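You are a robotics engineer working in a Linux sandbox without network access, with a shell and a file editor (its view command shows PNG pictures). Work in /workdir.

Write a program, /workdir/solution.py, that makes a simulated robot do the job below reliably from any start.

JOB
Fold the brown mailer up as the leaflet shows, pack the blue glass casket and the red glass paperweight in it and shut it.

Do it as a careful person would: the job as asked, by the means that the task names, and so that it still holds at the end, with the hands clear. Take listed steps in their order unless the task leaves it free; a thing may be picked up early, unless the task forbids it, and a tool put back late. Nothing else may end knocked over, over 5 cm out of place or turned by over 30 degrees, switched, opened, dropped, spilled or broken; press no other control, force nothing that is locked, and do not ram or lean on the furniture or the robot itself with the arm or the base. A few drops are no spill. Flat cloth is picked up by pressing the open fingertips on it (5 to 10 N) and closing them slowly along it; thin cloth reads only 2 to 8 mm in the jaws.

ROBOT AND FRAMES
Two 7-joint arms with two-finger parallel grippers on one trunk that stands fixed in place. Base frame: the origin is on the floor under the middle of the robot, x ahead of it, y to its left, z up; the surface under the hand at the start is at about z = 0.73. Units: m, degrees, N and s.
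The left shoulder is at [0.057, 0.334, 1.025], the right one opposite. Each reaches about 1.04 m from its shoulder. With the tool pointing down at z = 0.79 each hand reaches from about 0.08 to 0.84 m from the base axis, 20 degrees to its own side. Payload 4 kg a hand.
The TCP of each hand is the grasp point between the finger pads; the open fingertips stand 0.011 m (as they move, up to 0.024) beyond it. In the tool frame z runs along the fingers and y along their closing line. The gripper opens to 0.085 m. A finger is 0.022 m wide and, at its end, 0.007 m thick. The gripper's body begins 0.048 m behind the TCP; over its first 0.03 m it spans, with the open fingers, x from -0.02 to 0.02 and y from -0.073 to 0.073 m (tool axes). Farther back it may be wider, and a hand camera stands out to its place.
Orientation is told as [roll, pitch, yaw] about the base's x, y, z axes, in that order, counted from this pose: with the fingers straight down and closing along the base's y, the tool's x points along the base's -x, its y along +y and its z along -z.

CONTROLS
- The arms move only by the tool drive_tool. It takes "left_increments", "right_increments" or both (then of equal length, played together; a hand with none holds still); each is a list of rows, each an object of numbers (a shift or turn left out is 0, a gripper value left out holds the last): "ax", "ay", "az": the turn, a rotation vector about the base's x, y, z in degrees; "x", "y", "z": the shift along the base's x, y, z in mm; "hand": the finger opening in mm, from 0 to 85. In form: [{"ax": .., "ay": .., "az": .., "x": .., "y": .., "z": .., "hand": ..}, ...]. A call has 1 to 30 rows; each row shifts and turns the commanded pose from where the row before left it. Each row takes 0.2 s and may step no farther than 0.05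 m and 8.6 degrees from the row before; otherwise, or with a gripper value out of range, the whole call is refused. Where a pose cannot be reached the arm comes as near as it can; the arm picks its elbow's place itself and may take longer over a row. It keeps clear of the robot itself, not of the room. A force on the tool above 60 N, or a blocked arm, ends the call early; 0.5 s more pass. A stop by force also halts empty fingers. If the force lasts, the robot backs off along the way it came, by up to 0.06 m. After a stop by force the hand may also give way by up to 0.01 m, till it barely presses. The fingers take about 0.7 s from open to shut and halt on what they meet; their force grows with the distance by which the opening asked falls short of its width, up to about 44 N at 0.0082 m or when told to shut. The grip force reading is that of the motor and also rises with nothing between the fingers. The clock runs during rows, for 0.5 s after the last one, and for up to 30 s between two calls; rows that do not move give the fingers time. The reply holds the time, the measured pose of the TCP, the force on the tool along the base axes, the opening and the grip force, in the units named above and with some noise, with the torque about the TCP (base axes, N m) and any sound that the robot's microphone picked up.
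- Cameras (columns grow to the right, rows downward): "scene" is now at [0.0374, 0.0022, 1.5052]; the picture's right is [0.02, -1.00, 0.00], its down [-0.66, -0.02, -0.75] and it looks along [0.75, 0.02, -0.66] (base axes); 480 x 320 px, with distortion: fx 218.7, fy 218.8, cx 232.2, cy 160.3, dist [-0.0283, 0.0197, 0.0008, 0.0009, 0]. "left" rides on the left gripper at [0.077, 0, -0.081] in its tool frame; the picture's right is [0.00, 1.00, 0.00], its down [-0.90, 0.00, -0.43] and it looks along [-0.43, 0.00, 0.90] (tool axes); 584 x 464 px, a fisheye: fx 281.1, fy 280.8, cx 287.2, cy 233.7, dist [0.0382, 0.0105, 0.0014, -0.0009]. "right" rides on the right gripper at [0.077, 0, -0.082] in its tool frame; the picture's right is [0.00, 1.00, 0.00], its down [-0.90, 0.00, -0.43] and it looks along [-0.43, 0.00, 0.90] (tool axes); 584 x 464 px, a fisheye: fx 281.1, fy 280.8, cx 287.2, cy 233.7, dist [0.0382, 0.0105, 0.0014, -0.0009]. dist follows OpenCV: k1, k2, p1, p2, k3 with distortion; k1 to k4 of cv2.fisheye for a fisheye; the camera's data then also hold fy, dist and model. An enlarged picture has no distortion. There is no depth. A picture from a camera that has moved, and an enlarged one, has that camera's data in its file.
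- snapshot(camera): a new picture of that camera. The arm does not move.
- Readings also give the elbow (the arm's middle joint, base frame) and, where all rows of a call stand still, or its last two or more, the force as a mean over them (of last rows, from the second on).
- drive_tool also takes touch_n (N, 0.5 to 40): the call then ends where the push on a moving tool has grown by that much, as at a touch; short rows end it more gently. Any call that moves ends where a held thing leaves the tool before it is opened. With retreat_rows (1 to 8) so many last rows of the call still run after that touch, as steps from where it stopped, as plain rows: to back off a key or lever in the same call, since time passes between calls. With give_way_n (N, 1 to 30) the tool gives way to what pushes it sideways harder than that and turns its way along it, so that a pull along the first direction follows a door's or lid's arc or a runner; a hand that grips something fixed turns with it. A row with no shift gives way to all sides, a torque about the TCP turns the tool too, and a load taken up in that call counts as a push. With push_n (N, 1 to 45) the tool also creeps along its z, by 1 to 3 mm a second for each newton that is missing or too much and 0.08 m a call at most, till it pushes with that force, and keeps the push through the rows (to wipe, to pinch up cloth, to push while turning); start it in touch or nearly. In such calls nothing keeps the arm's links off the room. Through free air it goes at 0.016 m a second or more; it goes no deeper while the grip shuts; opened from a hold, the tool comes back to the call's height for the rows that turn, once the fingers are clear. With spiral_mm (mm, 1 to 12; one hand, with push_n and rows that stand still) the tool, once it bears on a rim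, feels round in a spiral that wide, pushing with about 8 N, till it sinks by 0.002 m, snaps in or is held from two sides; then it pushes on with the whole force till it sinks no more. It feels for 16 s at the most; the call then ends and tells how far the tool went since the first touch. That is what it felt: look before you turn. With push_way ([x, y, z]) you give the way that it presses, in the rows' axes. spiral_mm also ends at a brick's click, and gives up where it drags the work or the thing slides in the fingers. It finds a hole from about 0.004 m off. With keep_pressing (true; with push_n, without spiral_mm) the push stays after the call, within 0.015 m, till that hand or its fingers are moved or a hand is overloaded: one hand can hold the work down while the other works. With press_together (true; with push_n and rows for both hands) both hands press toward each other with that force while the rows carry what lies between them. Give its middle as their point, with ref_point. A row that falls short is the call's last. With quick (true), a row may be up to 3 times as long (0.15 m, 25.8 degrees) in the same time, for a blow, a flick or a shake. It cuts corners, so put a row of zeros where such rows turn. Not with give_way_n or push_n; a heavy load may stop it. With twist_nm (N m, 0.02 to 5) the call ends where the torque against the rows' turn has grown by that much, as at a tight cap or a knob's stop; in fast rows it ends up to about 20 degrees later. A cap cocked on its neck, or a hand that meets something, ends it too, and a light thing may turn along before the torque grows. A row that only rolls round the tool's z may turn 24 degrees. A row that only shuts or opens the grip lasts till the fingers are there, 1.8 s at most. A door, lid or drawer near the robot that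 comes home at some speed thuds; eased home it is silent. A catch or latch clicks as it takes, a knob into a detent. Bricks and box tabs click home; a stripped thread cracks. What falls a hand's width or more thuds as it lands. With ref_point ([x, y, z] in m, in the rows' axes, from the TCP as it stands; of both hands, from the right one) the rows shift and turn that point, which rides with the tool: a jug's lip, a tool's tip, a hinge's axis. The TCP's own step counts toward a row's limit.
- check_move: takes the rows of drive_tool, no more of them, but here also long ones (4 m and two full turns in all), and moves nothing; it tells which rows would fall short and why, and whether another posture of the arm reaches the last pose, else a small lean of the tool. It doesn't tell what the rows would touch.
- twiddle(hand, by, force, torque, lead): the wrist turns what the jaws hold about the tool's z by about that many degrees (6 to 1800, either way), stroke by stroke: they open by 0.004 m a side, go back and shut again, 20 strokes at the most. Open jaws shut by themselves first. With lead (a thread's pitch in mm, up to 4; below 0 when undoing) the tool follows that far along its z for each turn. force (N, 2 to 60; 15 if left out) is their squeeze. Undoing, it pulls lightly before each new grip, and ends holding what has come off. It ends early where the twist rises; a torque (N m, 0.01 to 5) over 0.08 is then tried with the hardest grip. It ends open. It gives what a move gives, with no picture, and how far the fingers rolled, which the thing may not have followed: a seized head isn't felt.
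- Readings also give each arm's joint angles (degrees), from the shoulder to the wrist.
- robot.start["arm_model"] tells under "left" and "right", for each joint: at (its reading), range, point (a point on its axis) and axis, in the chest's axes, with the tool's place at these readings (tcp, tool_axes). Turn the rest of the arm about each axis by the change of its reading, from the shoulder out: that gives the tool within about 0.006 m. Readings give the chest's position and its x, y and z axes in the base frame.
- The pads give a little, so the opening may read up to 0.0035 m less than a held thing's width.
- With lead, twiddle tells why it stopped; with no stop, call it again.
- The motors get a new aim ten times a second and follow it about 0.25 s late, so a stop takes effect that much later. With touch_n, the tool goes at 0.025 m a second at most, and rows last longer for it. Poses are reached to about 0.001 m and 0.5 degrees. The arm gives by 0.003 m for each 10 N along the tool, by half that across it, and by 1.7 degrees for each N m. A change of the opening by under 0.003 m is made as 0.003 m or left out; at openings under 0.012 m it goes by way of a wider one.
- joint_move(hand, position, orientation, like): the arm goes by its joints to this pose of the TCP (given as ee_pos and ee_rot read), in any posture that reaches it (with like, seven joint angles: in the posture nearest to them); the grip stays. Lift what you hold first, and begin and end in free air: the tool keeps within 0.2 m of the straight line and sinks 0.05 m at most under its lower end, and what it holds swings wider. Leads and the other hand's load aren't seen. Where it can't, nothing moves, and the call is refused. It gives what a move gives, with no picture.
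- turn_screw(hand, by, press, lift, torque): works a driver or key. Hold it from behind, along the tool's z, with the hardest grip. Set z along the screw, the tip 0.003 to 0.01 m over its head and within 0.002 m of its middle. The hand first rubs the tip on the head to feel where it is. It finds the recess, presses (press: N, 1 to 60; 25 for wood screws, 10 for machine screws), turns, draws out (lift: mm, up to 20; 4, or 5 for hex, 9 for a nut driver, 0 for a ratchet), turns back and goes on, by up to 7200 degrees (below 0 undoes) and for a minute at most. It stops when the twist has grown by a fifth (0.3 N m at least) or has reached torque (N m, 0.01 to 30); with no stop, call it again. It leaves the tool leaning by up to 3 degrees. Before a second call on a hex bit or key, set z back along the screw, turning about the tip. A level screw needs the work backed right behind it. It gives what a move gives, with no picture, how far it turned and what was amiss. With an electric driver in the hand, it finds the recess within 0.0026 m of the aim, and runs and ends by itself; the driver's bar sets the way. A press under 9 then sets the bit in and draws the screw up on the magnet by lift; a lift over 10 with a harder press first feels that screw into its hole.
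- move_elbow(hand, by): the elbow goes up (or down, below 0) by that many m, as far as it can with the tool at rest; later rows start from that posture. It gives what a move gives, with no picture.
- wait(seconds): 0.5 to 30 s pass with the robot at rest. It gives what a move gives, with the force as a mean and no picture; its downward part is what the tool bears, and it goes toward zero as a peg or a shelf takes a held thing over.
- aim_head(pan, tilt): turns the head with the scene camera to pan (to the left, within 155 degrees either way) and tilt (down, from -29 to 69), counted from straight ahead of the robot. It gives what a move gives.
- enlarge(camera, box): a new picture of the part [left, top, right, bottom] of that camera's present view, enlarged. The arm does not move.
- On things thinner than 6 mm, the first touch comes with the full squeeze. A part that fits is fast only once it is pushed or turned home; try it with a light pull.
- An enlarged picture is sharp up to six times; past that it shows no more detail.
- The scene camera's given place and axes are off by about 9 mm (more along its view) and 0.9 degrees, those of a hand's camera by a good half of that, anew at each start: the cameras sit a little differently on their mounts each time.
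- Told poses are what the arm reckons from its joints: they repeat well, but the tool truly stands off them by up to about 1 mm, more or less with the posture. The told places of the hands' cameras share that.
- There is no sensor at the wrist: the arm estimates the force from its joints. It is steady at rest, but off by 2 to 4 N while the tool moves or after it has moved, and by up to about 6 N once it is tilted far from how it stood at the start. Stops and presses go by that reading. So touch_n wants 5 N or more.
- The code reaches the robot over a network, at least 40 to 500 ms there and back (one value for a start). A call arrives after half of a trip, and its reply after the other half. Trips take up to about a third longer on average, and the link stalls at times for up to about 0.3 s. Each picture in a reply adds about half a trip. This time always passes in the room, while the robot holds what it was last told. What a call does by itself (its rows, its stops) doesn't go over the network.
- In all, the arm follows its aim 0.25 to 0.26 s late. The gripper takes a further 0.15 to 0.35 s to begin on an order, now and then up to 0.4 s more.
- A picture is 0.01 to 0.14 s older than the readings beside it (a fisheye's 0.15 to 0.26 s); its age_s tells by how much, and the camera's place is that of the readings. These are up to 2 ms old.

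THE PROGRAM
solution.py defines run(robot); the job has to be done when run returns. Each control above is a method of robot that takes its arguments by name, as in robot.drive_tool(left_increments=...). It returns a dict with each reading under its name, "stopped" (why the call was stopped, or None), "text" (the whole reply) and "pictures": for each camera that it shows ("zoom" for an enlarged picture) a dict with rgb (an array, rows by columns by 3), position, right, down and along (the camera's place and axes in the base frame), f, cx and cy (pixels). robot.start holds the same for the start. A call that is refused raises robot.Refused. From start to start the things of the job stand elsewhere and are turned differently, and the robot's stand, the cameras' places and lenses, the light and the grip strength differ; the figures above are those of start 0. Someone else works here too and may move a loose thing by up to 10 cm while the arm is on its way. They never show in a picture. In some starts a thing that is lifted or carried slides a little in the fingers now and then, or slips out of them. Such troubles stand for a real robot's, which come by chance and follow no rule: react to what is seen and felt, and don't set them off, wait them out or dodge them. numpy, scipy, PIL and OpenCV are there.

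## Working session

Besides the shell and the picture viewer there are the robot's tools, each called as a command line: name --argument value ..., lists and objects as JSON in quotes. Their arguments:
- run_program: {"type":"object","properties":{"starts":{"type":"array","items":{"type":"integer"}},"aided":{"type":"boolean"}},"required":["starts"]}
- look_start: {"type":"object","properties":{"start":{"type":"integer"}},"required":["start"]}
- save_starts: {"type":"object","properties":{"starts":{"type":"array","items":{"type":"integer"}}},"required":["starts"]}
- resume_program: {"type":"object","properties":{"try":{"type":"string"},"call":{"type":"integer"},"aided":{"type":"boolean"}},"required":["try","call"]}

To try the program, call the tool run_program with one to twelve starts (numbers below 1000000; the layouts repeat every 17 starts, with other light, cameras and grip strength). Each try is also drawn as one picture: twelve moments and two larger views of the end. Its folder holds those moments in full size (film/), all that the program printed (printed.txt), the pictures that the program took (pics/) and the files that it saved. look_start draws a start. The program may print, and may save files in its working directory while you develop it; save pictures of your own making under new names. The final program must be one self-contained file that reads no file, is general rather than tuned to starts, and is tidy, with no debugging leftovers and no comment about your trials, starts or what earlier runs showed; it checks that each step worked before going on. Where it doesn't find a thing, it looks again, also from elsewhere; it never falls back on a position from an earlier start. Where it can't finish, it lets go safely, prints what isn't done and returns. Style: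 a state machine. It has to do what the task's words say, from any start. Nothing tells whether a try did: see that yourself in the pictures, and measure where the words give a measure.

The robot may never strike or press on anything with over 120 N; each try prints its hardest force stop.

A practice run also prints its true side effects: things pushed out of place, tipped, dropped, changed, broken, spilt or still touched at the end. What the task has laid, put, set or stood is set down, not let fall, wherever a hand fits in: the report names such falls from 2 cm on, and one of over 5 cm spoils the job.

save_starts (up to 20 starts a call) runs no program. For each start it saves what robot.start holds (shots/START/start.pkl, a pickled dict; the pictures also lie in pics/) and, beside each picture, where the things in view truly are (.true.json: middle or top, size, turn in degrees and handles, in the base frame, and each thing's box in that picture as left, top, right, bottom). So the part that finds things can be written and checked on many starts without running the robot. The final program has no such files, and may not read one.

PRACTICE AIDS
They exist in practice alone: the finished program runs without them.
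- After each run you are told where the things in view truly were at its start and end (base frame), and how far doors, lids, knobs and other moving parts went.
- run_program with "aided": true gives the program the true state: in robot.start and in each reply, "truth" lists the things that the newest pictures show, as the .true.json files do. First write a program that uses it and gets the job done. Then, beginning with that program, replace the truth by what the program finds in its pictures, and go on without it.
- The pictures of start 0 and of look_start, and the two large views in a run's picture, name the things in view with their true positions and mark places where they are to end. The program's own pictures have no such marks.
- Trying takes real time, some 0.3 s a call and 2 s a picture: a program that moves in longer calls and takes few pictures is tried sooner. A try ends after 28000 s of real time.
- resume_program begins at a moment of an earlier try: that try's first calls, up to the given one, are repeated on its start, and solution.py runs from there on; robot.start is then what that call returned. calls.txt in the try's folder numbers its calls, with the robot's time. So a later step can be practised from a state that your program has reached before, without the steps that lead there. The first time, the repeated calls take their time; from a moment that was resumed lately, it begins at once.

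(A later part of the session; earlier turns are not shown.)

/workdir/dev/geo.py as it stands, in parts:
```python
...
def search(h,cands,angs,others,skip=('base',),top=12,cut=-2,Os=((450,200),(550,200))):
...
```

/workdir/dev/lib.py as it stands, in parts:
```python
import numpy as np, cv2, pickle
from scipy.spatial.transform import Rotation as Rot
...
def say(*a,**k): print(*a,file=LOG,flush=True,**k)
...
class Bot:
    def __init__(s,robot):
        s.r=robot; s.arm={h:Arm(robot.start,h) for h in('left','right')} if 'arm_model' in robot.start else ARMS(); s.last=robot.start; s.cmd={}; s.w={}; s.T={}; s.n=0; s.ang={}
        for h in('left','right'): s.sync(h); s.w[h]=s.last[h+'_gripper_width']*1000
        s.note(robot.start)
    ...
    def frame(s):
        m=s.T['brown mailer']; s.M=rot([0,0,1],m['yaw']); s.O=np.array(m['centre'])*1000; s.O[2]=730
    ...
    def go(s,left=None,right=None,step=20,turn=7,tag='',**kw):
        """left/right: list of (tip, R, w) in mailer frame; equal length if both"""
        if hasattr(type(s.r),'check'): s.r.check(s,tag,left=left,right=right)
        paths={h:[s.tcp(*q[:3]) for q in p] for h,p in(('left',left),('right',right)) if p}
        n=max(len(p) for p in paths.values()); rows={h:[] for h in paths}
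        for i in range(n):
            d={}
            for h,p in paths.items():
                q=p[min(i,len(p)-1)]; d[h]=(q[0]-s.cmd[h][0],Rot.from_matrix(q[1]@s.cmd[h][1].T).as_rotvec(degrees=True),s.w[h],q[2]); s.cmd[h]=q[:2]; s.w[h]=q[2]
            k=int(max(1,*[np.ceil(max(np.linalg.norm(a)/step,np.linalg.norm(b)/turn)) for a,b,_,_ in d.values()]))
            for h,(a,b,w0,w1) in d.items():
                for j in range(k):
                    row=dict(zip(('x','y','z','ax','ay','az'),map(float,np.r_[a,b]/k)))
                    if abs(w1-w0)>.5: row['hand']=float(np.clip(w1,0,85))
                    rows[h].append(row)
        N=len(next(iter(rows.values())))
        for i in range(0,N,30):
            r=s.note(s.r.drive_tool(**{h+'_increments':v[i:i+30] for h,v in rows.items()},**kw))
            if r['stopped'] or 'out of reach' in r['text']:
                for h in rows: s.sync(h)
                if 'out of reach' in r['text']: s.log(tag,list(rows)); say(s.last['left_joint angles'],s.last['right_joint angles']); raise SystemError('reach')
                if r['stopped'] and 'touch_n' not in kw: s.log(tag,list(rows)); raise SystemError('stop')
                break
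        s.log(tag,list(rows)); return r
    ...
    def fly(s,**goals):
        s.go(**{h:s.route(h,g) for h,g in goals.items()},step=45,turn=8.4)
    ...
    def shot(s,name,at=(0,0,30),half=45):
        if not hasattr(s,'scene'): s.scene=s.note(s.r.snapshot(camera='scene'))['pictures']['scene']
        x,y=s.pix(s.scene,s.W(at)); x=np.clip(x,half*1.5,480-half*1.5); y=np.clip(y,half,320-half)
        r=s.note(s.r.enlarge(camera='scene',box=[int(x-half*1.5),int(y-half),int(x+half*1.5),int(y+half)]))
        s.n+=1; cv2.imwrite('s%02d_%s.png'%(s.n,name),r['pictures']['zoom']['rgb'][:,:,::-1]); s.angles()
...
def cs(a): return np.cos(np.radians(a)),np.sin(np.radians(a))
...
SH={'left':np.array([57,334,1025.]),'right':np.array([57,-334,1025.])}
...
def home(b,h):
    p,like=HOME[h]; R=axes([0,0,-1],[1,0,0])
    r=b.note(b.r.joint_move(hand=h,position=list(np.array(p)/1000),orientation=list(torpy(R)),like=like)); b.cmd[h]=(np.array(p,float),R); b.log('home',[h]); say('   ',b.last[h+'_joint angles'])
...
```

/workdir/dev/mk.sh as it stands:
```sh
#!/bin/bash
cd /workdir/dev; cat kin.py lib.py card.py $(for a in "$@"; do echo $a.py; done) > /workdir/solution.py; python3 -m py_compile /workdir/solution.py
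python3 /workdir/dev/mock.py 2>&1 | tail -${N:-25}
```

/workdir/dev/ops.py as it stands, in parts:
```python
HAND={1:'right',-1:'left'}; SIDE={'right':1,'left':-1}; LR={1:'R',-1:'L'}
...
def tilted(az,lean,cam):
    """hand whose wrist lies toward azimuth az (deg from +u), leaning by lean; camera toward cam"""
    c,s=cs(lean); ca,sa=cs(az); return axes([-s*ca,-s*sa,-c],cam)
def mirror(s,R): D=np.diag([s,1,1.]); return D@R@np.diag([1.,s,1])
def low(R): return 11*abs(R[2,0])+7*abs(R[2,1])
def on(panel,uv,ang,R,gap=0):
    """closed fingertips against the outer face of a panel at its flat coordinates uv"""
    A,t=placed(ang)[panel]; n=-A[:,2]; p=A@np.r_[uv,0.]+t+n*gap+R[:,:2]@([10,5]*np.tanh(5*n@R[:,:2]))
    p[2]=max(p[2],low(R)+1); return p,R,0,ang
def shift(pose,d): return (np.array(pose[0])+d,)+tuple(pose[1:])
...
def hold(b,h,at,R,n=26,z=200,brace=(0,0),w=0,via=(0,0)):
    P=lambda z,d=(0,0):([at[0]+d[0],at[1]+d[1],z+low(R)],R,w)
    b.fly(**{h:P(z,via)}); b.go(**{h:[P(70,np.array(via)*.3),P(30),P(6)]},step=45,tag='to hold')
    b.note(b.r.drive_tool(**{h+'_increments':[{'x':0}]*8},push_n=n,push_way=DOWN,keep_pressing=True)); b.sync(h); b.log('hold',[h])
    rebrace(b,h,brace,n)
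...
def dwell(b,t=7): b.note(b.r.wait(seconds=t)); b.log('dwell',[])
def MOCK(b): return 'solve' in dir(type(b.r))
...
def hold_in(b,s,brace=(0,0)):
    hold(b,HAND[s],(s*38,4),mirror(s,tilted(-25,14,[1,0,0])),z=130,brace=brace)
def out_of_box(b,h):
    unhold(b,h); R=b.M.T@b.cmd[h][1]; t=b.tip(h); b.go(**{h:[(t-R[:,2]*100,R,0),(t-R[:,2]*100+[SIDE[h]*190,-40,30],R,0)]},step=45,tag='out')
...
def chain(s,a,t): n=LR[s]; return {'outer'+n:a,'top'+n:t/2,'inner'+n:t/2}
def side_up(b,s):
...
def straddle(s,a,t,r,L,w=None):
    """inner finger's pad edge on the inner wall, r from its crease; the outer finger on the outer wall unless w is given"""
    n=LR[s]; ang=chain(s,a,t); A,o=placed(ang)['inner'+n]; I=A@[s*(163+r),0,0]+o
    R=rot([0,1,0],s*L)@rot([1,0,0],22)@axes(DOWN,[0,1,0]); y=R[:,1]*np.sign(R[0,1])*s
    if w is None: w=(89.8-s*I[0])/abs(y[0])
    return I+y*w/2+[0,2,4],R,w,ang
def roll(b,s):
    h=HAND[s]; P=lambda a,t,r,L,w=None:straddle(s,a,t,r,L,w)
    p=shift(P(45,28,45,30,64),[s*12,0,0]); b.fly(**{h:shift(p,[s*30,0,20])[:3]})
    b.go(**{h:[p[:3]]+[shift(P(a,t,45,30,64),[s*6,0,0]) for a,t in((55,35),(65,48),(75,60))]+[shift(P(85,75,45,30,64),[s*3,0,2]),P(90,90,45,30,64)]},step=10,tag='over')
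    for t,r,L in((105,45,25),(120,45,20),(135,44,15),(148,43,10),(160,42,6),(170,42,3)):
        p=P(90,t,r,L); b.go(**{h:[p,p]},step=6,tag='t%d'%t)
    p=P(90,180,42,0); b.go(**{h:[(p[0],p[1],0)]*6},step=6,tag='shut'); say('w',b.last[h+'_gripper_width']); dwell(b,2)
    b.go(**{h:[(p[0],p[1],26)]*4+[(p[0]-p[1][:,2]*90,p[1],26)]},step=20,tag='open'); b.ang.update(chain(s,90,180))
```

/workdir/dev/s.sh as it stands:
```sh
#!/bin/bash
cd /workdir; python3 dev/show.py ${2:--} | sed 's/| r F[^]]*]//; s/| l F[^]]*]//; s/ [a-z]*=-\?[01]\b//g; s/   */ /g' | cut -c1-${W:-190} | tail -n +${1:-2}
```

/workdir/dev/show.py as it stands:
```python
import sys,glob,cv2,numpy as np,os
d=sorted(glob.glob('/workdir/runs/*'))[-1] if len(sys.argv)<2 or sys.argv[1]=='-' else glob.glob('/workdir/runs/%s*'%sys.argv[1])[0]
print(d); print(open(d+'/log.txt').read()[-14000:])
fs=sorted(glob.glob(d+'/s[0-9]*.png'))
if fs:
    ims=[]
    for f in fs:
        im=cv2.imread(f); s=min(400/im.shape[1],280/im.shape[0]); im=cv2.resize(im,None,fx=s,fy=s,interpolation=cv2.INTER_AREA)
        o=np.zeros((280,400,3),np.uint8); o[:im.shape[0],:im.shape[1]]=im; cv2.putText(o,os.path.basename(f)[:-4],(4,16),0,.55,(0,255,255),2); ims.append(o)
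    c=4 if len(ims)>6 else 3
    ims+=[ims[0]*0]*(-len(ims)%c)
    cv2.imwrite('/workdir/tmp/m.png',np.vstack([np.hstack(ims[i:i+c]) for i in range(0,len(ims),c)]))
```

```bash
cd /workdir; dev/s.sh 2 31; cat dev/geo.py dev/mock.py dev/kin.py; ls runs/031*; ls runs/031*/film
```

```text
import os; os.makedirs('/tmp/mock',exist_ok=True); os.chdir('/tmp/mock')
for f in('kin','lib','card','ops'): exec(open('/workdir/dev/%s.py'%f).read())
def _fill(poly,h=4):
    p=np.array(poly,np.float32); g=np.mgrid[p[:,0].min():p[:,0].max():h,p[:,1].min():p[:,1].max():h].reshape(2,-1).T
    g=[q for q in g if cv2.pointPolygonTest(p,tuple(map(float,q)),False)>0]
    e=[a+(b-a)*t for a,b in zip(p,np.roll(p,-1,0)) for t in np.arange(0,1,2/np.linalg.norm(b-a))]
    q=np.array(g+e); return np.c_[q,np.full(len(q),1.5)]
PTS={n:_fill(c[3]) for n,c in CARD.items()}
def _box(q,lo,hi):
    d=np.maximum(np.array(lo)-q,q-np.array(hi)); return np.linalg.norm(np.maximum(d,0),axis=1)+np.minimum(d.max(1),0)
def _prism(q,poly,hx):
    p=np.array(poly,float); P=np.c_[abs(q[:,1]),q[:,2]]; e=np.roll(p,-1,0)-p; d=P[:,None]-p
    t=np.clip((d*e).sum(2)/(e*e).sum(1),0,1); dist=np.linalg.norm(d-t[...,None]*e,axis=2).min(1)
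    cr=e[:,0]*d[...,1]-e[:,1]*d[...,0]; ins=(cr>=0).all(1)|(cr<=0).all(1); s=np.where(ins,-dist,dist)
    D=np.c_[s,abs(q[:,0])-hx]; return np.linalg.norm(np.maximum(D,0),axis=1)+np.minimum(D.max(1),0)
def parts(q,w):
    """q: x,y and distance behind the tip"""
    e=ext(w); h=w/2; k=61+12*w/85
    cyl=lambda r,a,b:(lambda D:np.linalg.norm(np.maximum(D,0),axis=1)+np.minimum(D.max(1),0))(np.c_[np.hypot(q[:,0],q[:,1])-r,np.maximum(a-q[:,2],q[:,2]-b)])
    return {'fing':_prism(q,[(h,0),(h+7,0),(h+20,38),(h,38)],11),
     'link':_prism(q,[(h,38),(h+20,38),(h+31,51),(k,e+64),(k,e+85),(10,e+85),(10,e+50)],19),
     'body':cyl(40,e+48,340),'cam':_box(q,(30,-18,e+80),(95,18,e+115)),'vis':_box(q,(30,-45,e+140),(85,45,e+170)),'con':_box(q,(-55,-12,e+85),(0,12,e+125))}
def clear(pose,ang,skip=(),n=3):
    tip,R,w=pose; T=placed(ang); out=[]
    for nm,P in PTS.items():
        if nm in skip: continue
        q=(P@T[nm][0].T+T[nm][1]-tip)@R*[1,1,-1]
        for k,d in parts(q,w).items(): out.append((round(float(d.min())-1.5),nm,k))
    return sorted(out)[:n]
_G=np.mgrid[-60:100:6,-80:81:6,0:340:6].reshape(3,-1).T.astype(float); _C={}
def cloud(pose):
    tip,R,w=pose
    if w not in _C: d=np.min(list(parts(_G,w).values()),0); _C[w]=_G[(d<=0.5)&(d>-6)]
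    return (_C[w]*[1,1,-1])@R.T+tip
def hands(p1,p2):
    q=(cloud(p1)-p2[0])@p2[1]*[1,1,-1]; return round(float(np.min(list(parts(q,p2[2]).values()))))
def floor(p):
    c=cloud(p); far=np.linalg.norm(c-p[0],axis=1)>25; return round(c[far,2].min())
A=ARMS()
def reach(h,pose,O=(480,200),yaw=-90):
    M=rot([0,0,1],yaw); R=M@pose[1]; p=np.r_[O,730]+M@pose[0]-R[:,2]*ext(pose[2])
    q,ok=A[h].ik(HOME[h][1],p,R,spin=True); q[6]=(q[6]+180)%360-180
    return ok and abs(q[6])<170,q.round()
def search(h,cands,angs,others,skip=('base',),top=12,cut=-2,Os=((450,200),(550,200))):
    res=[]; OC=[cloud(o[:3]) for o in others]
    for key,p in cands:
        c=min(clear(p,a,skip=skip,n=1)[0] for a in angs)
        if c[0]<cut: continue
        d=min([round(float(np.min(list(parts((q-p[0])@p[1]*[1,1,-1],p[2]).values())))) for q in OC]+[99])
        res.append((min(c[0],d*.6),key,c,d,p))
    n=0
    for r in sorted(res,key=lambda r:-r[0]):
        rs=[reach(h,r[4],O) for O in Os]
        if all(x[0] for x in rs) and floor(r[4])>5:
            print(r[1:4],[int(x[1][6]) for x in rs]); n+=1
            if n>=top: break
import warnings; warnings.simplefilter('ignore')
import pickle,json,sys,os,runpy,numpy as np,copy
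from scipy.spatial.transform import Rotation as Rot
sys.path.insert(0,'/workdir/dev'); from kin import Arm
R0=np.diag([-1.,1,-1])
class Robot:
    class Refused(Exception): pass
    def __init__(s,i):
        s.start=pickle.load(open(f'/workdir/shots/{i}/start.pkl','rb'))
        T={}
        for j,c in ((i,'scene'),(i,'left'),(i,'right')):
            for t in json.load(open(f'/workdir/shots/{j}/pics/000_{c}.true.json'))['things']: T[t['name']]=t
        s.start['truth']=list(T.values()); s.st=copy.deepcopy(s.start); s.calls=0; s.arm={h:Arm(s.start,h) for h in('left','right')}
    def rep(s): s.calls+=1; return copy.deepcopy(s.st)
    def drive_tool(s,left_increments=None,right_increments=None,**k):
        if left_increments and right_increments: assert len(left_increments)==len(right_increments)
        for h,rows in(('left',left_increments),('right',right_increments)):
            if rows is None: continue
            assert 1<=len(rows)<=30; json.dumps(rows)
            for r in rows:
                d=np.array([r.get(a,0) for a in 'xyz']); w=np.array([r.get('a'+a,0) for a in 'xyz'])
                assert np.linalg.norm(d)<=50 and np.linalg.norm(w)<=8.6 and 0<=r.get('hand',0)<=85
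                s.st[h+'_ee_pos']=list(s.st[h+'_ee_pos']+d/1000)
                s.st[h+'_ee_rot']=list((Rot.from_rotvec(w,degrees=True)*Rot.from_euler('xyz',s.st[h+'_ee_rot'],degrees=True)).as_euler('xyz',degrees=True))
                s.solve(h,s.st[h+'_joint angles'])
                if 'hand' in r: s.st[h+'_gripper_width']=r['hand']/1000
        for h,rows in(('left',left_increments),('right',right_increments)):
            if rows and k.get('push_n') and s.st[h+'_ee_pos'][2]>.75 and not getattr(s,'pressed',0): pass
        s.st['time_s']+=.2*len(left_increments or right_increments)+.7
        return s.rep()
    def joint_move(s,hand,position,orientation,like=None):
        s.st[hand+'_ee_pos']=position; s.st[hand+'_ee_rot']=orientation; s.solve(hand,like or s.st[hand+'_joint angles']); return s.rep()
    def solve(s,h,q):
        q,ok=s.arm[h].ik(q,np.array(s.st[h+'_ee_pos'])*1000,Rot.from_euler('xyz',s.st[h+'_ee_rot'],degrees=True).as_matrix()@R0); s.st[h+'_joint angles']=list(q.round(1))
        if os.environ.get('Q') and abs(q[6])>150: print(h,q.round())
        if not ok and getattr(s,'bad',0)!=s.calls:
            import traceback; s.bad=s.calls; print('UNREACH',h,np.round(s.st[h+'_ee_pos'],3),q.round(),[(f.name,f.lineno) for f in traceback.extract_stack() if 'solution' in f.filename][:3])
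    def check(s,b,tag,**paths):
        if not hasattr(s,'G'): s.G={}; exec(open('/workdir/dev/geo.py').read(),s.G)
        G=s.G; now={h:(b.M.T@(b.cmd[h][0]+b.cmd[h][1][:,2]*G['ext'](b.w[h])-b.O),b.M.T@b.cmd[h][1],b.w[h]) for h in paths}; worst={}
        for i in range(max(len(p or []) for p in paths.values())):
            for h,p in paths.items():
                if not p: continue
                q=p[min(i,len(p)-1)]; now[h]=(np.array(q[0],float),q[1],round(q[2])); ang={**b.ang,**(q[3] if len(q)>3 else {})}
                if now[h][0][2]>330: continue
                if i==len(p)-1 and len(q)>3 and 0: b.ang=ang
                for d,nm,k in G['clear'](now[h],ang,n=12):
                    if d<(-3 if k=='fing' else 3): worst[h,nm,k]=min(worst.get((h,nm,k),(99,)),(d,i))
                f=G['floor'](now[h])
                if f<5: worst[h,'table','']=min(worst.get((h,'table',''),(99,)),(f,i))
            for h,p in paths.items():
                if not p and now[h][0][2]<200:
                    for d,nm,k in G['clear']((now[h][0],now[h][1],round(now[h][2])),ang,n=12):
                        if d<(-5 if k=='fing' else 4): worst[h.upper(),nm,k]=min(worst.get((h.upper(),nm,k),(99,)),(d,i))
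            d=G['hands'](now['left'],now['right'])
            if d<12: worst['hands','','']=min(worst.get(('hands','',''),(99,)),(d,i))
        if worst:
            import traceback; f=[f for f in traceback.extract_stack() if 'solution' in f.filename][1]
            print('CLEAR',f.name,tag,' '.join('%s:%s/%s=%d@%d'%(h[0],n,k,*v) for (h,n,k),v in worst.items()))
    def set_pose(s,O,yaw):
        for t in s.st['truth']:
            if t['name']=='brown mailer': t['centre']=list(O/1000); t['yaw']=yaw
    def enlarge(s,camera,box):
        r=s.rep(); r['pictures']['zoom']=r['pictures'][camera]; return r
    def __getattr__(s,n):
        if n in('snapshot','wait','aim_head','check_move','move_elbow'): return lambda **k:s.rep()
        raise AttributeError(n)
os.makedirs('/tmp/mock',exist_ok=True); os.chdir('/tmp/mock')
r=Robot(int(os.environ.get('S',5))); runpy.run_path('/workdir/solution.py')['run'](r); print('mock ok',r.calls,'calls',round(r.st['time_s']),'s')
import numpy as np
from scipy.spatial.transform import Rotation as Rot
class Arm:
    """Kinematics of one arm in the base frame (mm, degrees)."""
    def __init__(s,start,h):
        m=start['arm_model'][h]; C=np.array(start['chest axes']).T; o=np.array(start['chest position'])
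        s.at=np.array(m['at']); s.lo,s.hi=np.array(m['range']).T
        s.pt=(np.array(m['point'])@C.T+o)*1000; s.ax=np.array(m['axis'])@C.T; s.ax/=np.linalg.norm(s.ax,axis=1)[:,None]
        s.tcp=(C@m['tcp']+o)*1000; s.R=Rot.from_matrix(C@np.array(m['tool_axes']).T).as_matrix()
    def fk(s,q):
        T=Rot.from_rotvec(s.ax*(np.array(q)-s.at)[:,None],degrees=True).as_matrix()
        A=np.eye(3); t=np.zeros(3); P=[];X=[]
        for Ti,p,a in zip(T,s.pt,s.ax):
            P.append(A@p+t); X.append(A@a); t=t+A@(p-Ti@p); A=A@Ti
        return A@s.tcp+t,A@s.R,np.array(P),np.array(X)
    def ik(s,q,p,R,spin=False):
        q=np.array(q,float); lo,hi=s.lo+2,s.hi-2
        if spin: lo[6],hi[6]=-720,720
        for i in range(60):
            p1,R1,P,X=s.fk(q); e=np.r_[(p-p1)/300,Rot.from_matrix(R@R1.T).as_rotvec()]
            if np.linalg.norm(e)<2e-3 and i: return q,True
            J=np.r_[np.cross(X,p1-P).T/300,X.T]; Ji=J.T@np.linalg.inv(J@J.T+1e-3*np.eye(6))
            g=np.zeros(7); g[2]=-q[2]*.02
            for j in (1,4,5): g[j]-=np.sign(q[j])*max(0,abs(q[j])-hi[j]+12)*.5
            d=np.degrees(Ji@e)+(np.eye(7)-Ji@J)@g; q=np.clip(q+d*min(1,15/(abs(d).max()+1e-9)),lo,hi)
        return q,False
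calls.txt
film
film.png
log.txt
pics
printed.txt
s01_up.png
s02_rolled.png
solution.py
00_0s.png
01_23s.png
02_54s.png
03_72s.png
04_95s.png
05_124s.png
06_149s.png
07_202s.png
08_239s.png
09_284s.png
10_354s.png
11_401s.pngTraceback (most recent call last):
  File "/workdir/dev/show.py", line 2, in <module>
    d=sorted(glob.glob('/workdir/runs/*'))[-1] if len(sys.argv)<2 or sys.argv[1]=='-' else glob.glob('/workdir/runs/%s*'%sys.argv[1])[0]
                                                                                           ~~~~~~~~~~~~~~~~~~~~~~~~~~~~~~~~~~~~~~~~~~^^^
IndexError: list index out of range
```

View /workdir/tmp/m.png

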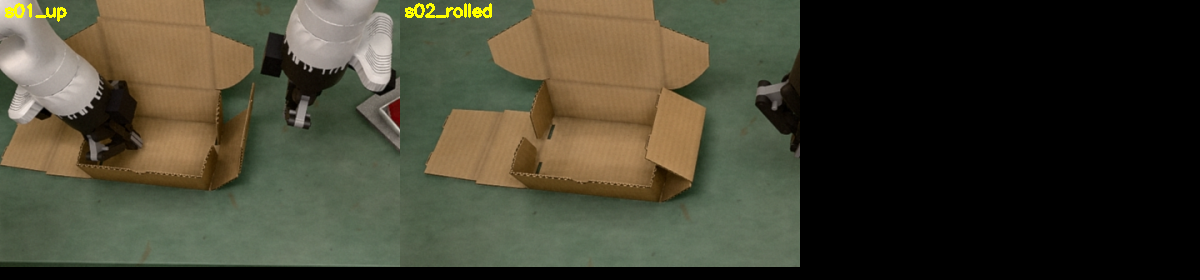

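```bash
cd /workdir; W=260 dev/s.sh 1 031; cat runs/031*/printed.txt | tail -20
```

```text
/workdir/runs/031_start5
to hold t=332 | l tip[-37. 3.3 9.5] F[-0.5 -0.7 1. ] bw=75 fw=79 lbe=86 lfe=87 llw=33 rbe=84 rfe=85 M[0. 0. 1.] -96 0
hold t=335 | l tip[-36.9 3.5 4.3] F[-1.4 -5.9 26.1] bw=75 fw=79 lbe=86 lfe=87 llw=33 rbe=84 rfe=85 M[0. 0. 1.] -96 0
brace t=337 | l tip[-36.9 3.5 4.2] F[-2.5 0. 25.9] bw=75 fw=79 lbe=86 lfe=87 llw=33 rbe=84 rfe=85 M[0. 0. 1.] -96 0
down t=343 | r tip[250.2 -0.1 2.7] F[ 0.7 -0. -0.6] bw=75 fw=79 lbe=86 lfe=87 llw=33 rfe=85 M[0. 0. 1.] -96 0
pry t=346 | r tip[226.6 -0.2 43. ] F[10.1 -4. 4.7] ERR[ 6.1 -0.1 1.9] bw=75 fw=79 lbe=86 lfe=87 llw=33 rfe=85 riw=22 rwt=14 M[0. 0. 1.] -96 0
again t=349 | r tip[248.2 -0.4 0.5] F[ 0.6 -1.2 0.6] bw=75 fw=79 lbe=86 lfe=87 llw=33 rfe=85 riw=5 M[0. 0. 1.] -96 0
45 t=352 | r tip[218.6 0.4 38.8] F[ 3.9 -1.2 1.8] bw=75 fw=79 lbe=86 lfe=87 llw=33 rfe=85 riw=34 rwt=14 M[-1. -0.1 1. ] -96 0
up27 t=354 | r tip[179.1 0.5 86.4] F[ 1.2 -1.8 0.9] bw=75 fw=79 lbe=86 lfe=87 rbe=84 rfe=85 riw=40 row=25 rwt=14 M[-1. -0.1 1. ] -96 0
up65 t=357 | r tip[106.2 1.3 112.7] F[ 0.9 -0.6 1.6] bw=75 fw=79 lbe=86 lfe=87 rbe=84 rfe=85 riw=38 row=67 rwt=11 M[-1. -0.1 1. ] -96 0
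up91 t=359 | r tip[40.1 2.6 94.5] F[ 1.4 -2.4 1.3] bw=75 fw=78 lbe=86 lfe=87 rbe=101 rfe=105 riw=47 row=93 rwt=18 M[-1. -0.1 1. ] -96 0
dwell t=365 bw=75 fw=78 lbe=86 lfe=87 rbe=101 rfe=105 riw=47 row=93 rwt=18 M[-1. -0.1 1. ] -96 0
off t=368 | r tip[197.9 1.3 131.4] F[-1.1 -1.8 -0.1] bw=75 fw=78 lbe=86 lfe=87 llw=33 rbe=85 rfe=85 riw=25 rwt=7 M[-1. -0.1 1. ] -96 0
 bw=75 fw=78 lbe=86 lfe=87 llw=33 rbe=85 rfe=85 riw=25 rwt=7 M[-1. -0.1 1. ] -96 0
over t=378 | r tip[65.2 1.8 65. ] F[ 2. -1.2 2.3] bw=75 fw=78 lbe=86 lfe=87 rbe=100 rfe=103 riw=62 row=93 rwt=23 M[0. 0. 1.] -96 0
t105 t=379 | r tip[63.4 1.5 57.3] F[ 0.1 -0.6 2.4] bw=75 fw=78 lbe=86 lfe=87 rbe=95 rfe=96 riw=78 row=92 rwt=23 M[0. 0. 1.] -96 0
t120 t=381 | r tip[65.8 1.3 49.1] F[ 0.1 -2.1 3.2] bw=75 fw=78 lbe=86 lfe=87 rbe=92 rfe=93 riw=94 row=91 rwt=22 M[0. 0. 1.] -96 0
t135 t=382 | r tip[69.4 1.2 41.9] F[ 1.7 -0.9 3.2] bw=75 fw=78 lbe=86 lfe=87 rbe=91 rfe=90 riw=111 row=90 rwt=21 M[0. 0. 1.] -96 0
t148 t=383 | r tip[73.3 2. 39.3] F[ 0.9 -0.3 3. ] bw=75 fw=78 lbe=86 lfe=87 rbe=90 rfe=90 riw=123 row=90 rwt=20 M[0. 0. 1.] -96 0
t160 t=384 | r tip[74.7 1.9 38.5] F[-0.8 -0.5 5.2] ERR[-3.2 -0.1 3.6] bw=75 fw=78 lbe=86 lfe=87 rbe=90 rfe=90 riw=123 row=90 rwt=24 M[0. 0. 1.] -96 0
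t170 t=386 | r tip[75.9 1.7 38. ] F[-4.2 -0.4 5.4] ERR[-5.2 -0.4 4.8] bw=76 fw=78 lbe=86 lfe=87 rbe=90 rfe=90 riw=120 row=90 rwt=32 M[0. 0. 1.] -96 0
shut t=388 | r tip[77.2 1.5 37.5] F[-8.5 1.6 4.1] ERR[-7.4 -0.6 5.7] bw=76 fw=78 lbe=86 lfe=87 rbe=89 rfe=89 riw=117 row=90 rwt=38 M[0. 0. 1.] -96 0
w 0.0259
dwell t=390 bw=77 fw=78 lbe=86 lfe=87 rbe=89 rfe=89 riw=116 row=90 rwt=41 M[0. 0. 1.] -96 0
open t=393 | r tip[ 84.5 -32.2 115.8] F[-0.9 0.3 1.1] bw=77 fw=78 lbe=86 lfe=87 rbe=85 rfe=85 riw=68 row=52 rwt=21 M[ 1.1 -0.9 1. ] -96 0
out t=400 | l tip[-245.6 -52.4 150.6] F[-0.3 -0.6 1.5] lbe=86 lfe=87 llw=33 rbe=84 rfe=85 riw=68 row=52 rwt=21 M[ 1.1 -0.9 1. ] -96 0
 lbe=86 lfe=87 llw=33 rbe=84 rfe=85 riw=68 row=52 rwt=21 M[ 1.1 -0.9 1. ] -96 0
```

```bash
cd /workdir; W=170 dev/s.sh 30 030 | sed 's/M\[.*//; s/F\[[^]]*\]//; s/ERR\[[^]]*\]//; s/llw=[0-9]*//'
```

```text
down t=114 | l tip[ -41.7 -144.3 1.4]  bw=46 
pry t=117 | l tip[ -41.4 -115.2 38.9]  bw=45 fw=2 
again t=119 | l tip[ -41.8 -143. -0.4]  bw=45 fw=2 
45 t=122 | l tip[ -43. -119.4 35.7]   bw=45 fw=34 
90 t=124 | l tip[-42.6 -69.7 49.9]  bw=45 fw=85 
dwell t=127 bw=45 fw=85 
off t=130 | l tip[-212.3 -122.5 128.9]  bw=45 fw=46 
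to hold t=138 | r tip[165.2 -0. 10.9]  bw=45 fw=45 
hold t=141 | r tip[164.4 1.1 6.3]  bw=45 fw=45 
brace t=143 | r tip[164.4 0.4 6.7]  bw=45 fw=45 
behind t=149 | l tip[-66.5 105.9 40.5]  bw=54 lbe=8  
to75 t=151 | l tip[-65.5 80.7 49.9]  bw=77  
to95 t=152 | l tip[-63.9 60.3 53. ]  bw=95  
to115 t=154 | l tip[-56.5 38.8 56.8]  bw=114  
to135 t=156 | l tip[-55.1 23.1 47. ]  bw=132  
to150 t=157 | l tip[-54.5 18.9 40.8]   bw=139 lbe=-4  rbe=-4 
dwell t=165 bw=143 lbe=-14  rbe=-14 
back t=166 | l tip[-65.1 79.7 48.8]  bw=82  
off t=169 | l tip[-216.7 24.7 138.7]  bw=82 fw=45  
brace t=171 | r tip[161.6 6.1 6.4]  bw=82 fw=45  
down t=177 | l tip[ 31.3 -130. 40.6]  bw=82 fw=45  
to90 t=180 | l tip[ 30.4 -68.8 49.4]  bw=82 fw=90  
to120 t=181 | l tip[ 30.3 -43.4 43.8]  bw=82 fw=119  
to147 t=183 | l tip[ 30.2 -27. 31.8]   bw=82 fw=140 lfe=-5 rfe=-5 
dwell t=190 bw=82 fw=144 lfe=-16 rfe=-16 
off t=194 | l tip[ 29.9 -102.5 88.3]  bw=82 fw=85 lfe=-3  rfe=-3 
up t=197 | l tip[ 29.9 -102.2 197.3]  | r tip[164.3 2. 199.2] F[ 0.1 -2.8 -0.6] bw=81 fw=84 lfe=-3  rfe=-3 
 lfe=-3  rfe=-3 
to hold t=210 | r tip[22.2 6.1 6. ]  bw=81 fw=84 lfe=-3  rfe=-3 
hold t=212 | r tip[21.1 7.5 3.2]  bw=81 fw=84 lfe=-3  rfe=-3 
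brace t=214 | r tip[21.2 7.5 3.3]  bw=81 fw=84 lfe=-3  rfe=-3 
to ear t=219 | l tip[-117.1 82.1 23.4]  bw=81 fw=84  rfe=-3 
e45 t=221 | l tip[-112.4 43. 22.2]  bw=93 fw=84 lbe=43 lfe=-3  rfe=-3 
e90 t=224 | l tip[-88.4 26.2 23.9]  bw=91 fw=84 lbe=91 lfe=-3  rfe=-3 
e150 t=226 | l tip[-51.4 27.7 22.5]  bw=78 fw=84 lbe=146 lfe=-3  rfe=-3 
dwell t=232 bw=78 fw=84 lbe=146 lfe=-3  rfe=-3 
off t=235 | l tip[-181.1 26. 43.9]  bw=77 fw=84 lbe=86 lfe=-3  rfe=-3 
to ear t=239 | l tip[-120.4 -84.1 23.3]   bw=77 fw=84 lbe=86 lfe=-3 rfe=-3 
e45 t=241 | l tip[-112.9 -44.7 22.2]  bw=77 fw=92 lbe=86 lfe=42 rfe=-3 
e90 t=243 | l tip[-88.1 -27.6 22.8]  bw=77 fw=90 lbe=86 lfe=90  rfe=-3 
e150 t=245 | l tip[-54.7 -29.9 23. ]  bw=77 fw=79 lbe=86 lfe=148  rfe=-3 
dwell t=252 bw=77 fw=79 lbe=86 lfe=148  rfe=-3 
off t=254 | l tip[-181.1 -27.7 43.1]  bw=77 fw=78 lbe=86 lfe=87 rfe=-3 
out t=263 | r tip[226.2 -47.4 142.6]  lbe=86 lfe=87  rfe=-3 
to hold t=266 | l tip[-18.2 5.1 4.6]  bw=77 fw=78 lbe=86 lfe=87  rfe=-3 
hold t=269 | l tip[-18.8 5.9 2.7]  bw=77 fw=78 lbe=86 lfe=87  rfe=-3 
brace t=271 | l tip[-18.8 5.8 2.8]  bw=77 fw=78 lbe=86 lfe=87  rfe=-3 
to ear t=278 | r tip[117.6 82.6 25. ]  bw=77 fw=78 lbe=86 lfe=87  
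e45 t=281 | r tip[112.6 45.5 24.2]  bw=92 fw=78 lbe=86 lfe=87 rbe=41 rfe=-3 
e90 t=284 | r tip[89. 27.6 25.3]  bw=89 fw=78 lbe=86 lfe=87 rbe=89 rfe=-3 
e150 t=286 | r tip[52.8 29.5 24.2]  bw=76 fw=78 lbe=86 lfe=87 rbe=145 rfe=-3 
dwell t=292 bw=75 fw=78 lbe=86 lfe=87 rbe=144 rfe=-3 
off t=295 | r tip[182.5 28.1 44.7]  bw=75 fw=78 lbe=86 lfe=87 rbe=85 rfe=-3 
to ear t=300 | r tip[121.8 -82.3 25.5]  bw=75 fw=78 lbe=86 lfe=87 rbe=85 rfe=-3 
e45 t=302 | r tip[114.1 -42.8 24. ]  bw=75 fw=92 lbe=86 lfe=87 rbe=85 rfe=41 
e90 t=304 | r tip[ 89.4 -25.3 25.4]  bw=75 fw=90 lbe=86 lfe=87 rbe=85 rfe=88 
e150 t=306 | r tip[ 56. -27.2 24.5]  bw=75 fw=81 lbe=86 lfe=87 rbe=84 rfe=146 
dwell t=313 bw=75 fw=79 lbe=86 lfe=87 rbe=84 rfe=145 
off t=316 | r tip[181.7 -25.5 45.1]  bw=75 fw=79 lbe=86 lfe=87 rbe=84 rfe=85 
out t=323 | l tip[-217.6 -45.1 151.6]  lbe=86 lfe=87  rbe=84 rfe=85 
 lbe=86 lfe=87  rbe=84 rfe=85 
```

```bash
cd /workdir
cd dev; cat >> ops.py <<'E'
def wall_in(b,s,k,to=94):
    h=HAND[s]; name='back' if k>0 else 'front'
    R=mirror(-s,tilted(150 if k>0 else 190,60 if k>0 else 57,[0,1,0]))
    P=lambda a:on(name,(s*68,k*(56.5+42)),{name:a},R)
    p=P(62)[:3]; b.fly(**{h:shift(p,[s*110,0,30])}); b.go(**{h:[shift(p,[s*50,0,0]),p]},step=30,tag='to wall')
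    b.go(**{h:[P(80),P(88),P(to),P(to)]},step=5,tag='in'); dwell(b,2)
    b.go(**{h:[P(80),p,shift(p,[s*50,0,0]),shift(p,[s*110,0,30])]},step=20,tag='off')
E
cat > e14.py <<'E'
def run(robot):
    b=Bot(robot); b.frame()
    if MOCK(b):
        for h in SH: home(b,h)
    b.w={'left':0,'right':0}; b.ang={'back':80,'front':80,'wingL':8,**{k+n:86 for k in('bear','fear') for n in 'LR'}}
    hold_in(b,-1,brace=(-4,0)); wall_in(b,1,1); wall_in(b,1,-1); side_up(b,1); roll(b,1)
    b.fly(right=([260,-60,170],tilted(0,10,[0,1,0]),0)); out_of_box(b,'left'); b.shot('rolled',(0,0,60),40)
E
./mk.sh ops e14
```

```text
CLEAR wall_in in r:wingR/body=-1@0 r:wingR/link=2@0 L:lid/link=-8@2 L:wingL/link=-2@2
CLEAR wall_in off r:wingR/body=-1@0 r:wingR/link=2@0
CLEAR wall_in in L:front/link=0@2
CLEAR side_up 45 r:innerR/fing=-7@1
CLEAR roll t170 r:fearR/link=2@0 r:outerR/link=2@0 r:topR/link=2@0
CLEAR roll shut r:innerR/link=-9@0 r:fearR/fing=-5@0 r:fearR/link=-1@0
CLEAR roll open r:innerR/link=-13@0
mock ok 42 calls 78 s
```

```bash
cd /workdir/dev; cat > t1.py <<'E'
exec(open('geo.py').read())
ang={'back':93,'front':93,'wingL':8,**{k+n:90 for k in('bear','fear') for n in 'LR'}}
c=[]
for u in (30,38,45):
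 for v in (0,4,8):
  for az in (-25,-45,-65):
   for L in (12,16,20):
    for ca in (-30,-15,0,15,30):
      R=mirror(-1,tilted(az,L,[*cs(ca),0])); c.append(((u,v,az,L,ca),(np.array([-u,v,3+low(R)]),R,0)))
oth=[straddle(1,90,90,40,30,64),straddle(1,90,150,35,10),straddle(1,90,180,35,0)]
oth=[(o[0],o[1],round(o[2])) for o in oth]
search('left',c,[ang,{**ang,**chain(1,91,68)}],oth)
E
python3 t1.py
```

```text
(no output)
```

```bash
cd /workdir/dev; sed -i 's/,oth)$/,oth,cut=-12)/' t1.py; python3 t1.py
```

```text
((30, 0, -25, 12, -30), (-3, 'lid', 'link'), 26) [-86, -94]
((30, 0, -25, 12, 0), (-3, 'front', 'link'), 20) [-64, -69]
((30, 4, -25, 20, -30), (-3, 'bearL', 'link'), 38) [-62, -78]
((30, 4, -45, 12, -30), (-3, 'front', 'link'), 24) [-87, -94]
((38, 0, -25, 12, -30), (-3, 'lid', 'link'), 34) [-85, -93]
((38, 0, -25, 12, 0), (-3, 'front', 'link'), 28) [-62, -68]
((38, 4, -45, 12, -30), (-3, 'front', 'link'), 31) [-85, -93]
((45, 0, -25, 12, 0), (-3, 'front', 'link'), 35) [-61, -67]
((45, 4, -45, 12, -30), (-3, 'front', 'link'), 37) [-84, -92]
((30, 0, -25, 16, -30), (-4, 'front', 'link'), 33) [-74, -86]
((30, 0, -25, 16, 15), (-4, 'front', 'link'), 26) [-41, -49]
((30, 4, -25, 16, -30), (-4, 'lid', 'link'), 32) [-75, -86]
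```

```bash
cd /workdir/dev; python3 - <<'E'
s=open('ops.py').read()
s=s.replace("hold(b,HAND[s],(s*38,4),mirror(s,tilted(-25,14,[1,0,0])),z=130,brace=brace)","hold(b,HAND[s],(s*38,2),mirror(s,tilted(-35,13,[*cs(-33),0])),z=130,brace=brace)")
s=s.replace("tilted(150 if k>0 else 190,60 if k>0 else 57,[0,1,0])","tilted(143 if k>0 else 190,60 if k>0 else 57,[0,1,0])")
s=s.replace("for t,r,L in((105,45,25),(120,45,20),(135,44,15),(148,43,10),(160,42,6),(170,42,3)):","for t,r,L in((105,43,25),(120,41,20),(135,38,15),(148,35,10),(160,33,6),(170,32,3)):")
s=s.replace("p=P(90,180,42,0)","p=P(90,180,32,0)")
open('ops.py','w').write(s)
E
./mk.sh ops e14
```

```text
CLEAR wall_in in L:lid/link=-2@2 L:wingL/link=0@2
CLEAR wall_in in L:front/link=-2@2
CLEAR side_up 45 r:innerR/fing=-7@1
CLEAR roll t170 r:outerR/link=1@0 r:topR/link=1@0
CLEAR roll shut r:innerR/link=-8@0 r:fearR/fing=-4@0
CLEAR roll open r:innerR/link=-12@0
mock ok 42 calls 78 s
```

resume_program --try "030_start5" --call 116 --aided true

```text
start 5: the program crashed; ended at 414 s after 33 calls; force stops 0; side effects: post box is still touched; post box right side is still touched; post box right inner is still touched; picture: runs/032_start5/film.png
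truly, at the start (base frame, m): brown mailer middle [0.465, 0.213, 0.731], turned -93.0 degrees; blue glass casket middle [0.581, -0.246, 0.752], turned -134.0 degrees; brown mailer inside top [0.469, 0.213, 0.733], turned -93.0 degrees; red glass paperweight middle [0.513, -0.166, 0.75], turned 124.0 degrees; brown mailer left back ear middle [0.561, 0.318, 0.731], turned to 0.0 degrees (shut 90.0, open 0.0); brown mailer left wall top middle [0.475, 0.373, 0.731], turned to 0.0 degrees (shut 90.0, open 0.0); brown mailer left lid wing middle [0.65, 0.304, 0.731], turned to 0.0 degrees (shut 90.0, open 0.0); brown mailer left inner wall middle [0.477, 0.409, 0.731], turned to 0.0 degrees (shut 90.0, open 0.0); brown mailer left outer wall middle [0.473, 0.335, 0.731], turned to -0.0 degrees (shut 90.0, open 0.0); brown mailer back wall middle [0.556, 0.208, 0.731], turned to -0.0 degrees (shut 90.0, open 0.0); brown mailer lid middle [0.645, 0.202, 0.731], turned to -0.0 degrees (shut 90.0, open 0.0); brown mailer left front ear middle [0.383, 0.328, 0.731], turned to -0.0 degrees (shut 90.0, open 0.0); brown mailer tuck flap middle [0.729, 0.197, 0.731], turned to -0.0 degrees (shut 90.0, open 0.0); brown mailer right inner wall middle [0.454, 0.017, 0.731], turned to 0.0 degrees (shut 90.0, open 0.0); order board middle [0.552, -0.212, 0.735], turned -140.0 degrees; brown mailer front wall middle [0.375, 0.218, 0.731], turned to 0.0 degrees (shut 90.0, open 0.0)
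truly, at the end (base frame, m): brown mailer middle [0.452, 0.204, 0.731], turned -95.0 degrees; blue glass casket middle [0.581, -0.246, 0.752], turned -134.0 degrees; brown mailer inside top [0.456, 0.204, 0.733], turned -95.0 degrees; red glass paperweight middle [0.513, -0.166, 0.75], turned 124.0 degrees; brown mailer right wall top middle [0.444, 0.119, 0.803], turned to 29.5 degrees (shut 90.0, open 0.0); brown mailer right inner wall middle [0.445, 0.132, 0.774], turned to 129.4 degrees (shut 90.0, open 0.0); brown mailer right outer wall middle [0.444, 0.117, 0.766], turned to 90.4 degrees (shut 90.0, open 0.0); brown mailer right front ear middle [0.409, 0.123, 0.767], turned to 90.0 degrees (shut 90.0, open 0.0); brown mailer right back ear middle [0.48, 0.116, 0.767], turned to 89.9 degrees (shut 90.0, open 0.0); brown mailer left front ear middle [0.425, 0.294, 0.767], turned to 86.6 degrees (shut 90.0, open 0.0); brown mailer left back ear middle [0.496, 0.287, 0.767], turned to 85.6 degrees (shut 90.0, open 0.0); brown mailer front wall middle [0.392, 0.21, 0.765], turned to 83.7 degrees (shut 90.0, open 0.0); brown mailer back wall middle [0.513, 0.199, 0.765], turned to 82.0 degrees (shut 90.0, open 0.0); brown mailer left outer wall middle [0.464, 0.326, 0.732], turned to 0.1 degrees (shut 90.0, open 0.0); brown mailer right lid wing middle [0.515, 0.096, 0.853], turned to 0.2 degrees (shut 90.0, open 0.0); brown mailer left wall top middle [0.467, 0.364, 0.732], turned to -0.0 degrees (shut 90.0, open 0.0)
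truly, parts that move: brown mailer left back ear turns from 90 (shut) to 0 (open) degrees: 0 at the start, 0 to 85.7 on the way, 85.6 at the end; brown mailer left wall top turns from 90 (shut) to 0 (open) degrees: 0 at the start, 0 to 0 on the way, -0 at the end; brown mailer left lid wing turns from 90 (shut) to 0 (open) degrees: 0 at the start, 0 to 32.7 on the way, 32.6 at the end; brown mailer left inner wall turns from 90 (shut) to 0 (open) degrees: 0 at the start, 0 to 0 on the way, -0 at the end; brown mailer left outer wall turns from 90 (shut) to 0 (open) degrees: -0 at the start, -0 to 0.1 on the way, 0.1 at the end; brown mailer back wall turns from 90 (shut) to 0 (open) degrees: -0 at the start, -0 to 92.4 on the way, 82 at the end; brown mailer lid turns from 90 (shut) to 0 (open) degrees: -0 at the start, -0 to 0.3 on the way, 0.3 at the end; brown mailer left front ear turns from 90 (shut) to 0 (open) degrees: -0 at the start, -0 to 86.7 on the way, 86.6 at the end
Traceback (most recent call last):
  File "solution.py", line 341, in run
    hold_in(b,-1,brace=(-4,0)); wall_in(b,1,1); wall_in(b,1,-1); side_up(b,1); roll(b,1)
                                                                               ~~~~^^^^^
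  File "solution.py", line 326, in roll
    p=P(90,t,r,L); b.go(**{h:[p,p]},step=6,tag='t%d'%t)
                   ~~~~^^^^^^^^^^^^^^^^^^^^^^^^^^^^^^^^
  File "solution.py", line 85, in go
    if r['stopped'] and 'touch_n' not in kw: s.log(tag,list(rows)); raise SystemError('stop')
                                                                    ^^^^^^^^^^^^^^^^^^^^^^^^^
SystemError: stop
```

```bash
cd /workdir; W=230 dev/s.sh 4 | sed 's/M\[.*//; s/llw=[0-9]*//; s/lbe=8.//; s/lfe=8.//'
```

```text
brace t=339 | l tip[-37. 2.9 4.6] F[-2.5 -0.2 25.5] bw=75 fw=79    rbe=84 rfe=85 
to wall t=344 | r tip[67.1 85.9 31.8] F[ 0.1 -1.9 -3.2] bw=75 fw=79    rbe=84 
in t=346 | r tip[63.8 65.6 43.2] F[-0.8 1. -2. ] bw=92 fw=79    rbe=84 rfe=85 
dwell t=348 bw=92 fw=79    rbe=84 rfe=85 
off t=352 | r tip[176.7 85.9 61.2] F[-0.6 -1.4 -2.8] bw=83 fw=79    rbe=84 
to wall t=358 | r tip[ 69.5 -88.3 34.3] F[ 0.1 -3. -0.1] bw=83 fw=79    rbe=84 rfe=85 
in t=360 | r tip[ 66.9 -67.7 44.4] F[ 1.3 -5.8 -0.1] bw=83 fw=91    rbe=84 rfe=85 
dwell t=363 bw=83 fw=91    rbe=84 rfe=85 
off t=366 | r tip[180.1 -87.2 63.5] F[-0.9 -1.4 0.5] bw=83 fw=85    rbe=84 rfe=85 
down t=372 | r tip[251.3 0.5 1.6] F[-0.1 -0.8 0.5] bw=83 fw=85    rfe=85 
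pry t=376 | r tip[225.8 1.3 43.4] F[ 8.5 -1.4 4.3] ERR[5.3 1.4 2.3] bw=83 fw=85    rfe=85 riw=23 rwt=14 
again t=377 | r tip[249.5 0.6 1.1] F[-0.3 -0.1 0.7] bw=83 fw=85    rfe=85 riw=6 
45 t=380 | r tip[218.7 0.9 39.2] F[ 4.8 -1.4 2.5] bw=83 fw=85    rfe=85 riw=33 rwt=14 
up27 t=383 | r tip[179.9 1.5 86.3] F[ 1. 0.1 -0.1] bw=83 fw=85   rbe=84 rfe=85 riw=39 row=25 rwt=14 
up65 t=385 | r tip[107.1 1.4 112.7] F[ 1.1 -1.2 1. ] bw=83 fw=85   rbe=85 rfe=86 riw=35 row=68 rwt=11 
up91 t=388 | r tip[40.8 3. 94. ] F[ 0.9 -1.8 2.3] bw=82 fw=84   rbe=90 rfe=90 riw=47 row=90 rwt=22 
dwell t=393 bw=82 fw=84   rbe=90 rfe=90 riw=47 row=90 rwt=22 
off t=396 | r tip[198.3 1.7 131.3] F[-1.1 -1.1 -0.5] bw=82 fw=84    rfe=85 riw=25 rwt=10 
over t=406 | r tip[66.3 2.6 65.4] F[-0.1 -1.8 2.6] bw=82 fw=84   rbe=90 rfe=90 riw=59 row=90 rwt=28 
t105 t=407 | r tip[65.3 2.2 57.8] F[ 1. -2.2 1.2] bw=82 fw=84   rbe=90 rfe=90 riw=76 row=90 rwt=27 
t120 t=408 | r tip[68.2 2.8 52.2] F[ 1.1 -1.8 4.5] bw=82 fw=84   rbe=90 rfe=90 riw=92 row=90 rwt=26 
t135 t=410 | r tip[72.3 1.6 46.5] F[ 1.4 -4.2 2.1] bw=82 fw=84   rbe=89 rfe=89 riw=109 row=88 rwt=24 
t148 t=411 | r tip[75.7 3.6 45.7] F[-0.8 -0.1 2.9] bw=82 fw=84   rbe=89 rfe=89 riw=121 row=89 rwt=22 
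t160 t=413 | r tip[79.5 1.4 44.1] F[ 0.8 -3.6 -0.1] bw=82 fw=84   rbe=90 rfe=90 riw=130 row=90 rwt=29 
t170 t=414 | r tip[79.7 2.2 44.4] F[-1.6 -3.7 0.7] STOP in row 1 (right hand): the held thing left the tool; the commanded pose is now the measured one bw=82 fw=84   rbe=90 rfe=90 riw=130 row=90 rwt=29 
```

```bash
cd /workdir/dev; python3 - <<'E'
s=open('lib.py').read()
s=s.replace("n=max(len(p) for p in paths.values()); rows={h:[] for h in paths}","n=max(len(p) for p in paths.values()); rows={h:[] for h in paths}; way=[]")
s=s.replace("            for h,(a,b,w0,w1) in d.items():\n","            way+=[i]*k\n            for h,(a,b,w0,w1) in d.items():\n")
s=s.replace("                if 'out of reach' in r['text']: s.log","""                if r['stopped'] and 'left the tool' in r['stopped'] and s.slips<20:
                    s.slips+=1; j=way[i+int(re.search(r'row (\\d+)',r['stopped']).group(1))-1]; say('left tool',tag)
                    for h in rows: s.w[h]=-9
                    return s.go(left=left and left[min(j,len(left)-1):],right=right and right[min(j,len(right)-1):],step=step,turn=turn,tag=tag,**kw)
                if 'out of reach' in r['text']: s.log""")
s=s.replace("import numpy as np, cv2, pickle","import numpy as np, cv2, pickle, re").replace("s.n=0; s.ang={}","s.n=0; s.ang={}; s.slips=0")
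open('lib.py','w').write(s)
E
cat > e15.py <<'E'
def run(robot):
    b=Bot(robot); b.frame(); s=1; h='right'; P=lambda a,t,r,L,w=None:straddle(s,a,t,r,L,w)
    b.ang={'back':80,'front':80,'wingL':8,**{k+n:86 for k in('bear','fear') for n in 'LR'}}
    p=P(90,170,32,3); b.go(**{h:[p,p]},step=6,tag='t170')
    p=P(90,180,32,0); b.go(**{h:[(p[0],p[1],0)]*6},step=6,tag='shut'); say('w',b.last[h+'_gripper_width']); dwell(b,2); b.shot('shut',(60,0,60),30)
    b.go(**{h:[(p[0],p[1],26)]*4+[(p[0]-p[1][:,2]*90,p[1],26)]},step=20,tag='open'); b.shot('open',(60,0,60),30)
E
cat kin.py lib.py card.py ops.py e15.py > ../solution.py; tail -3 ../runs/032*/calls.txt
```

```text
147 410.8 s drive_tool
148 412.7 s drive_tool
149 413.9 s drive_tool
```

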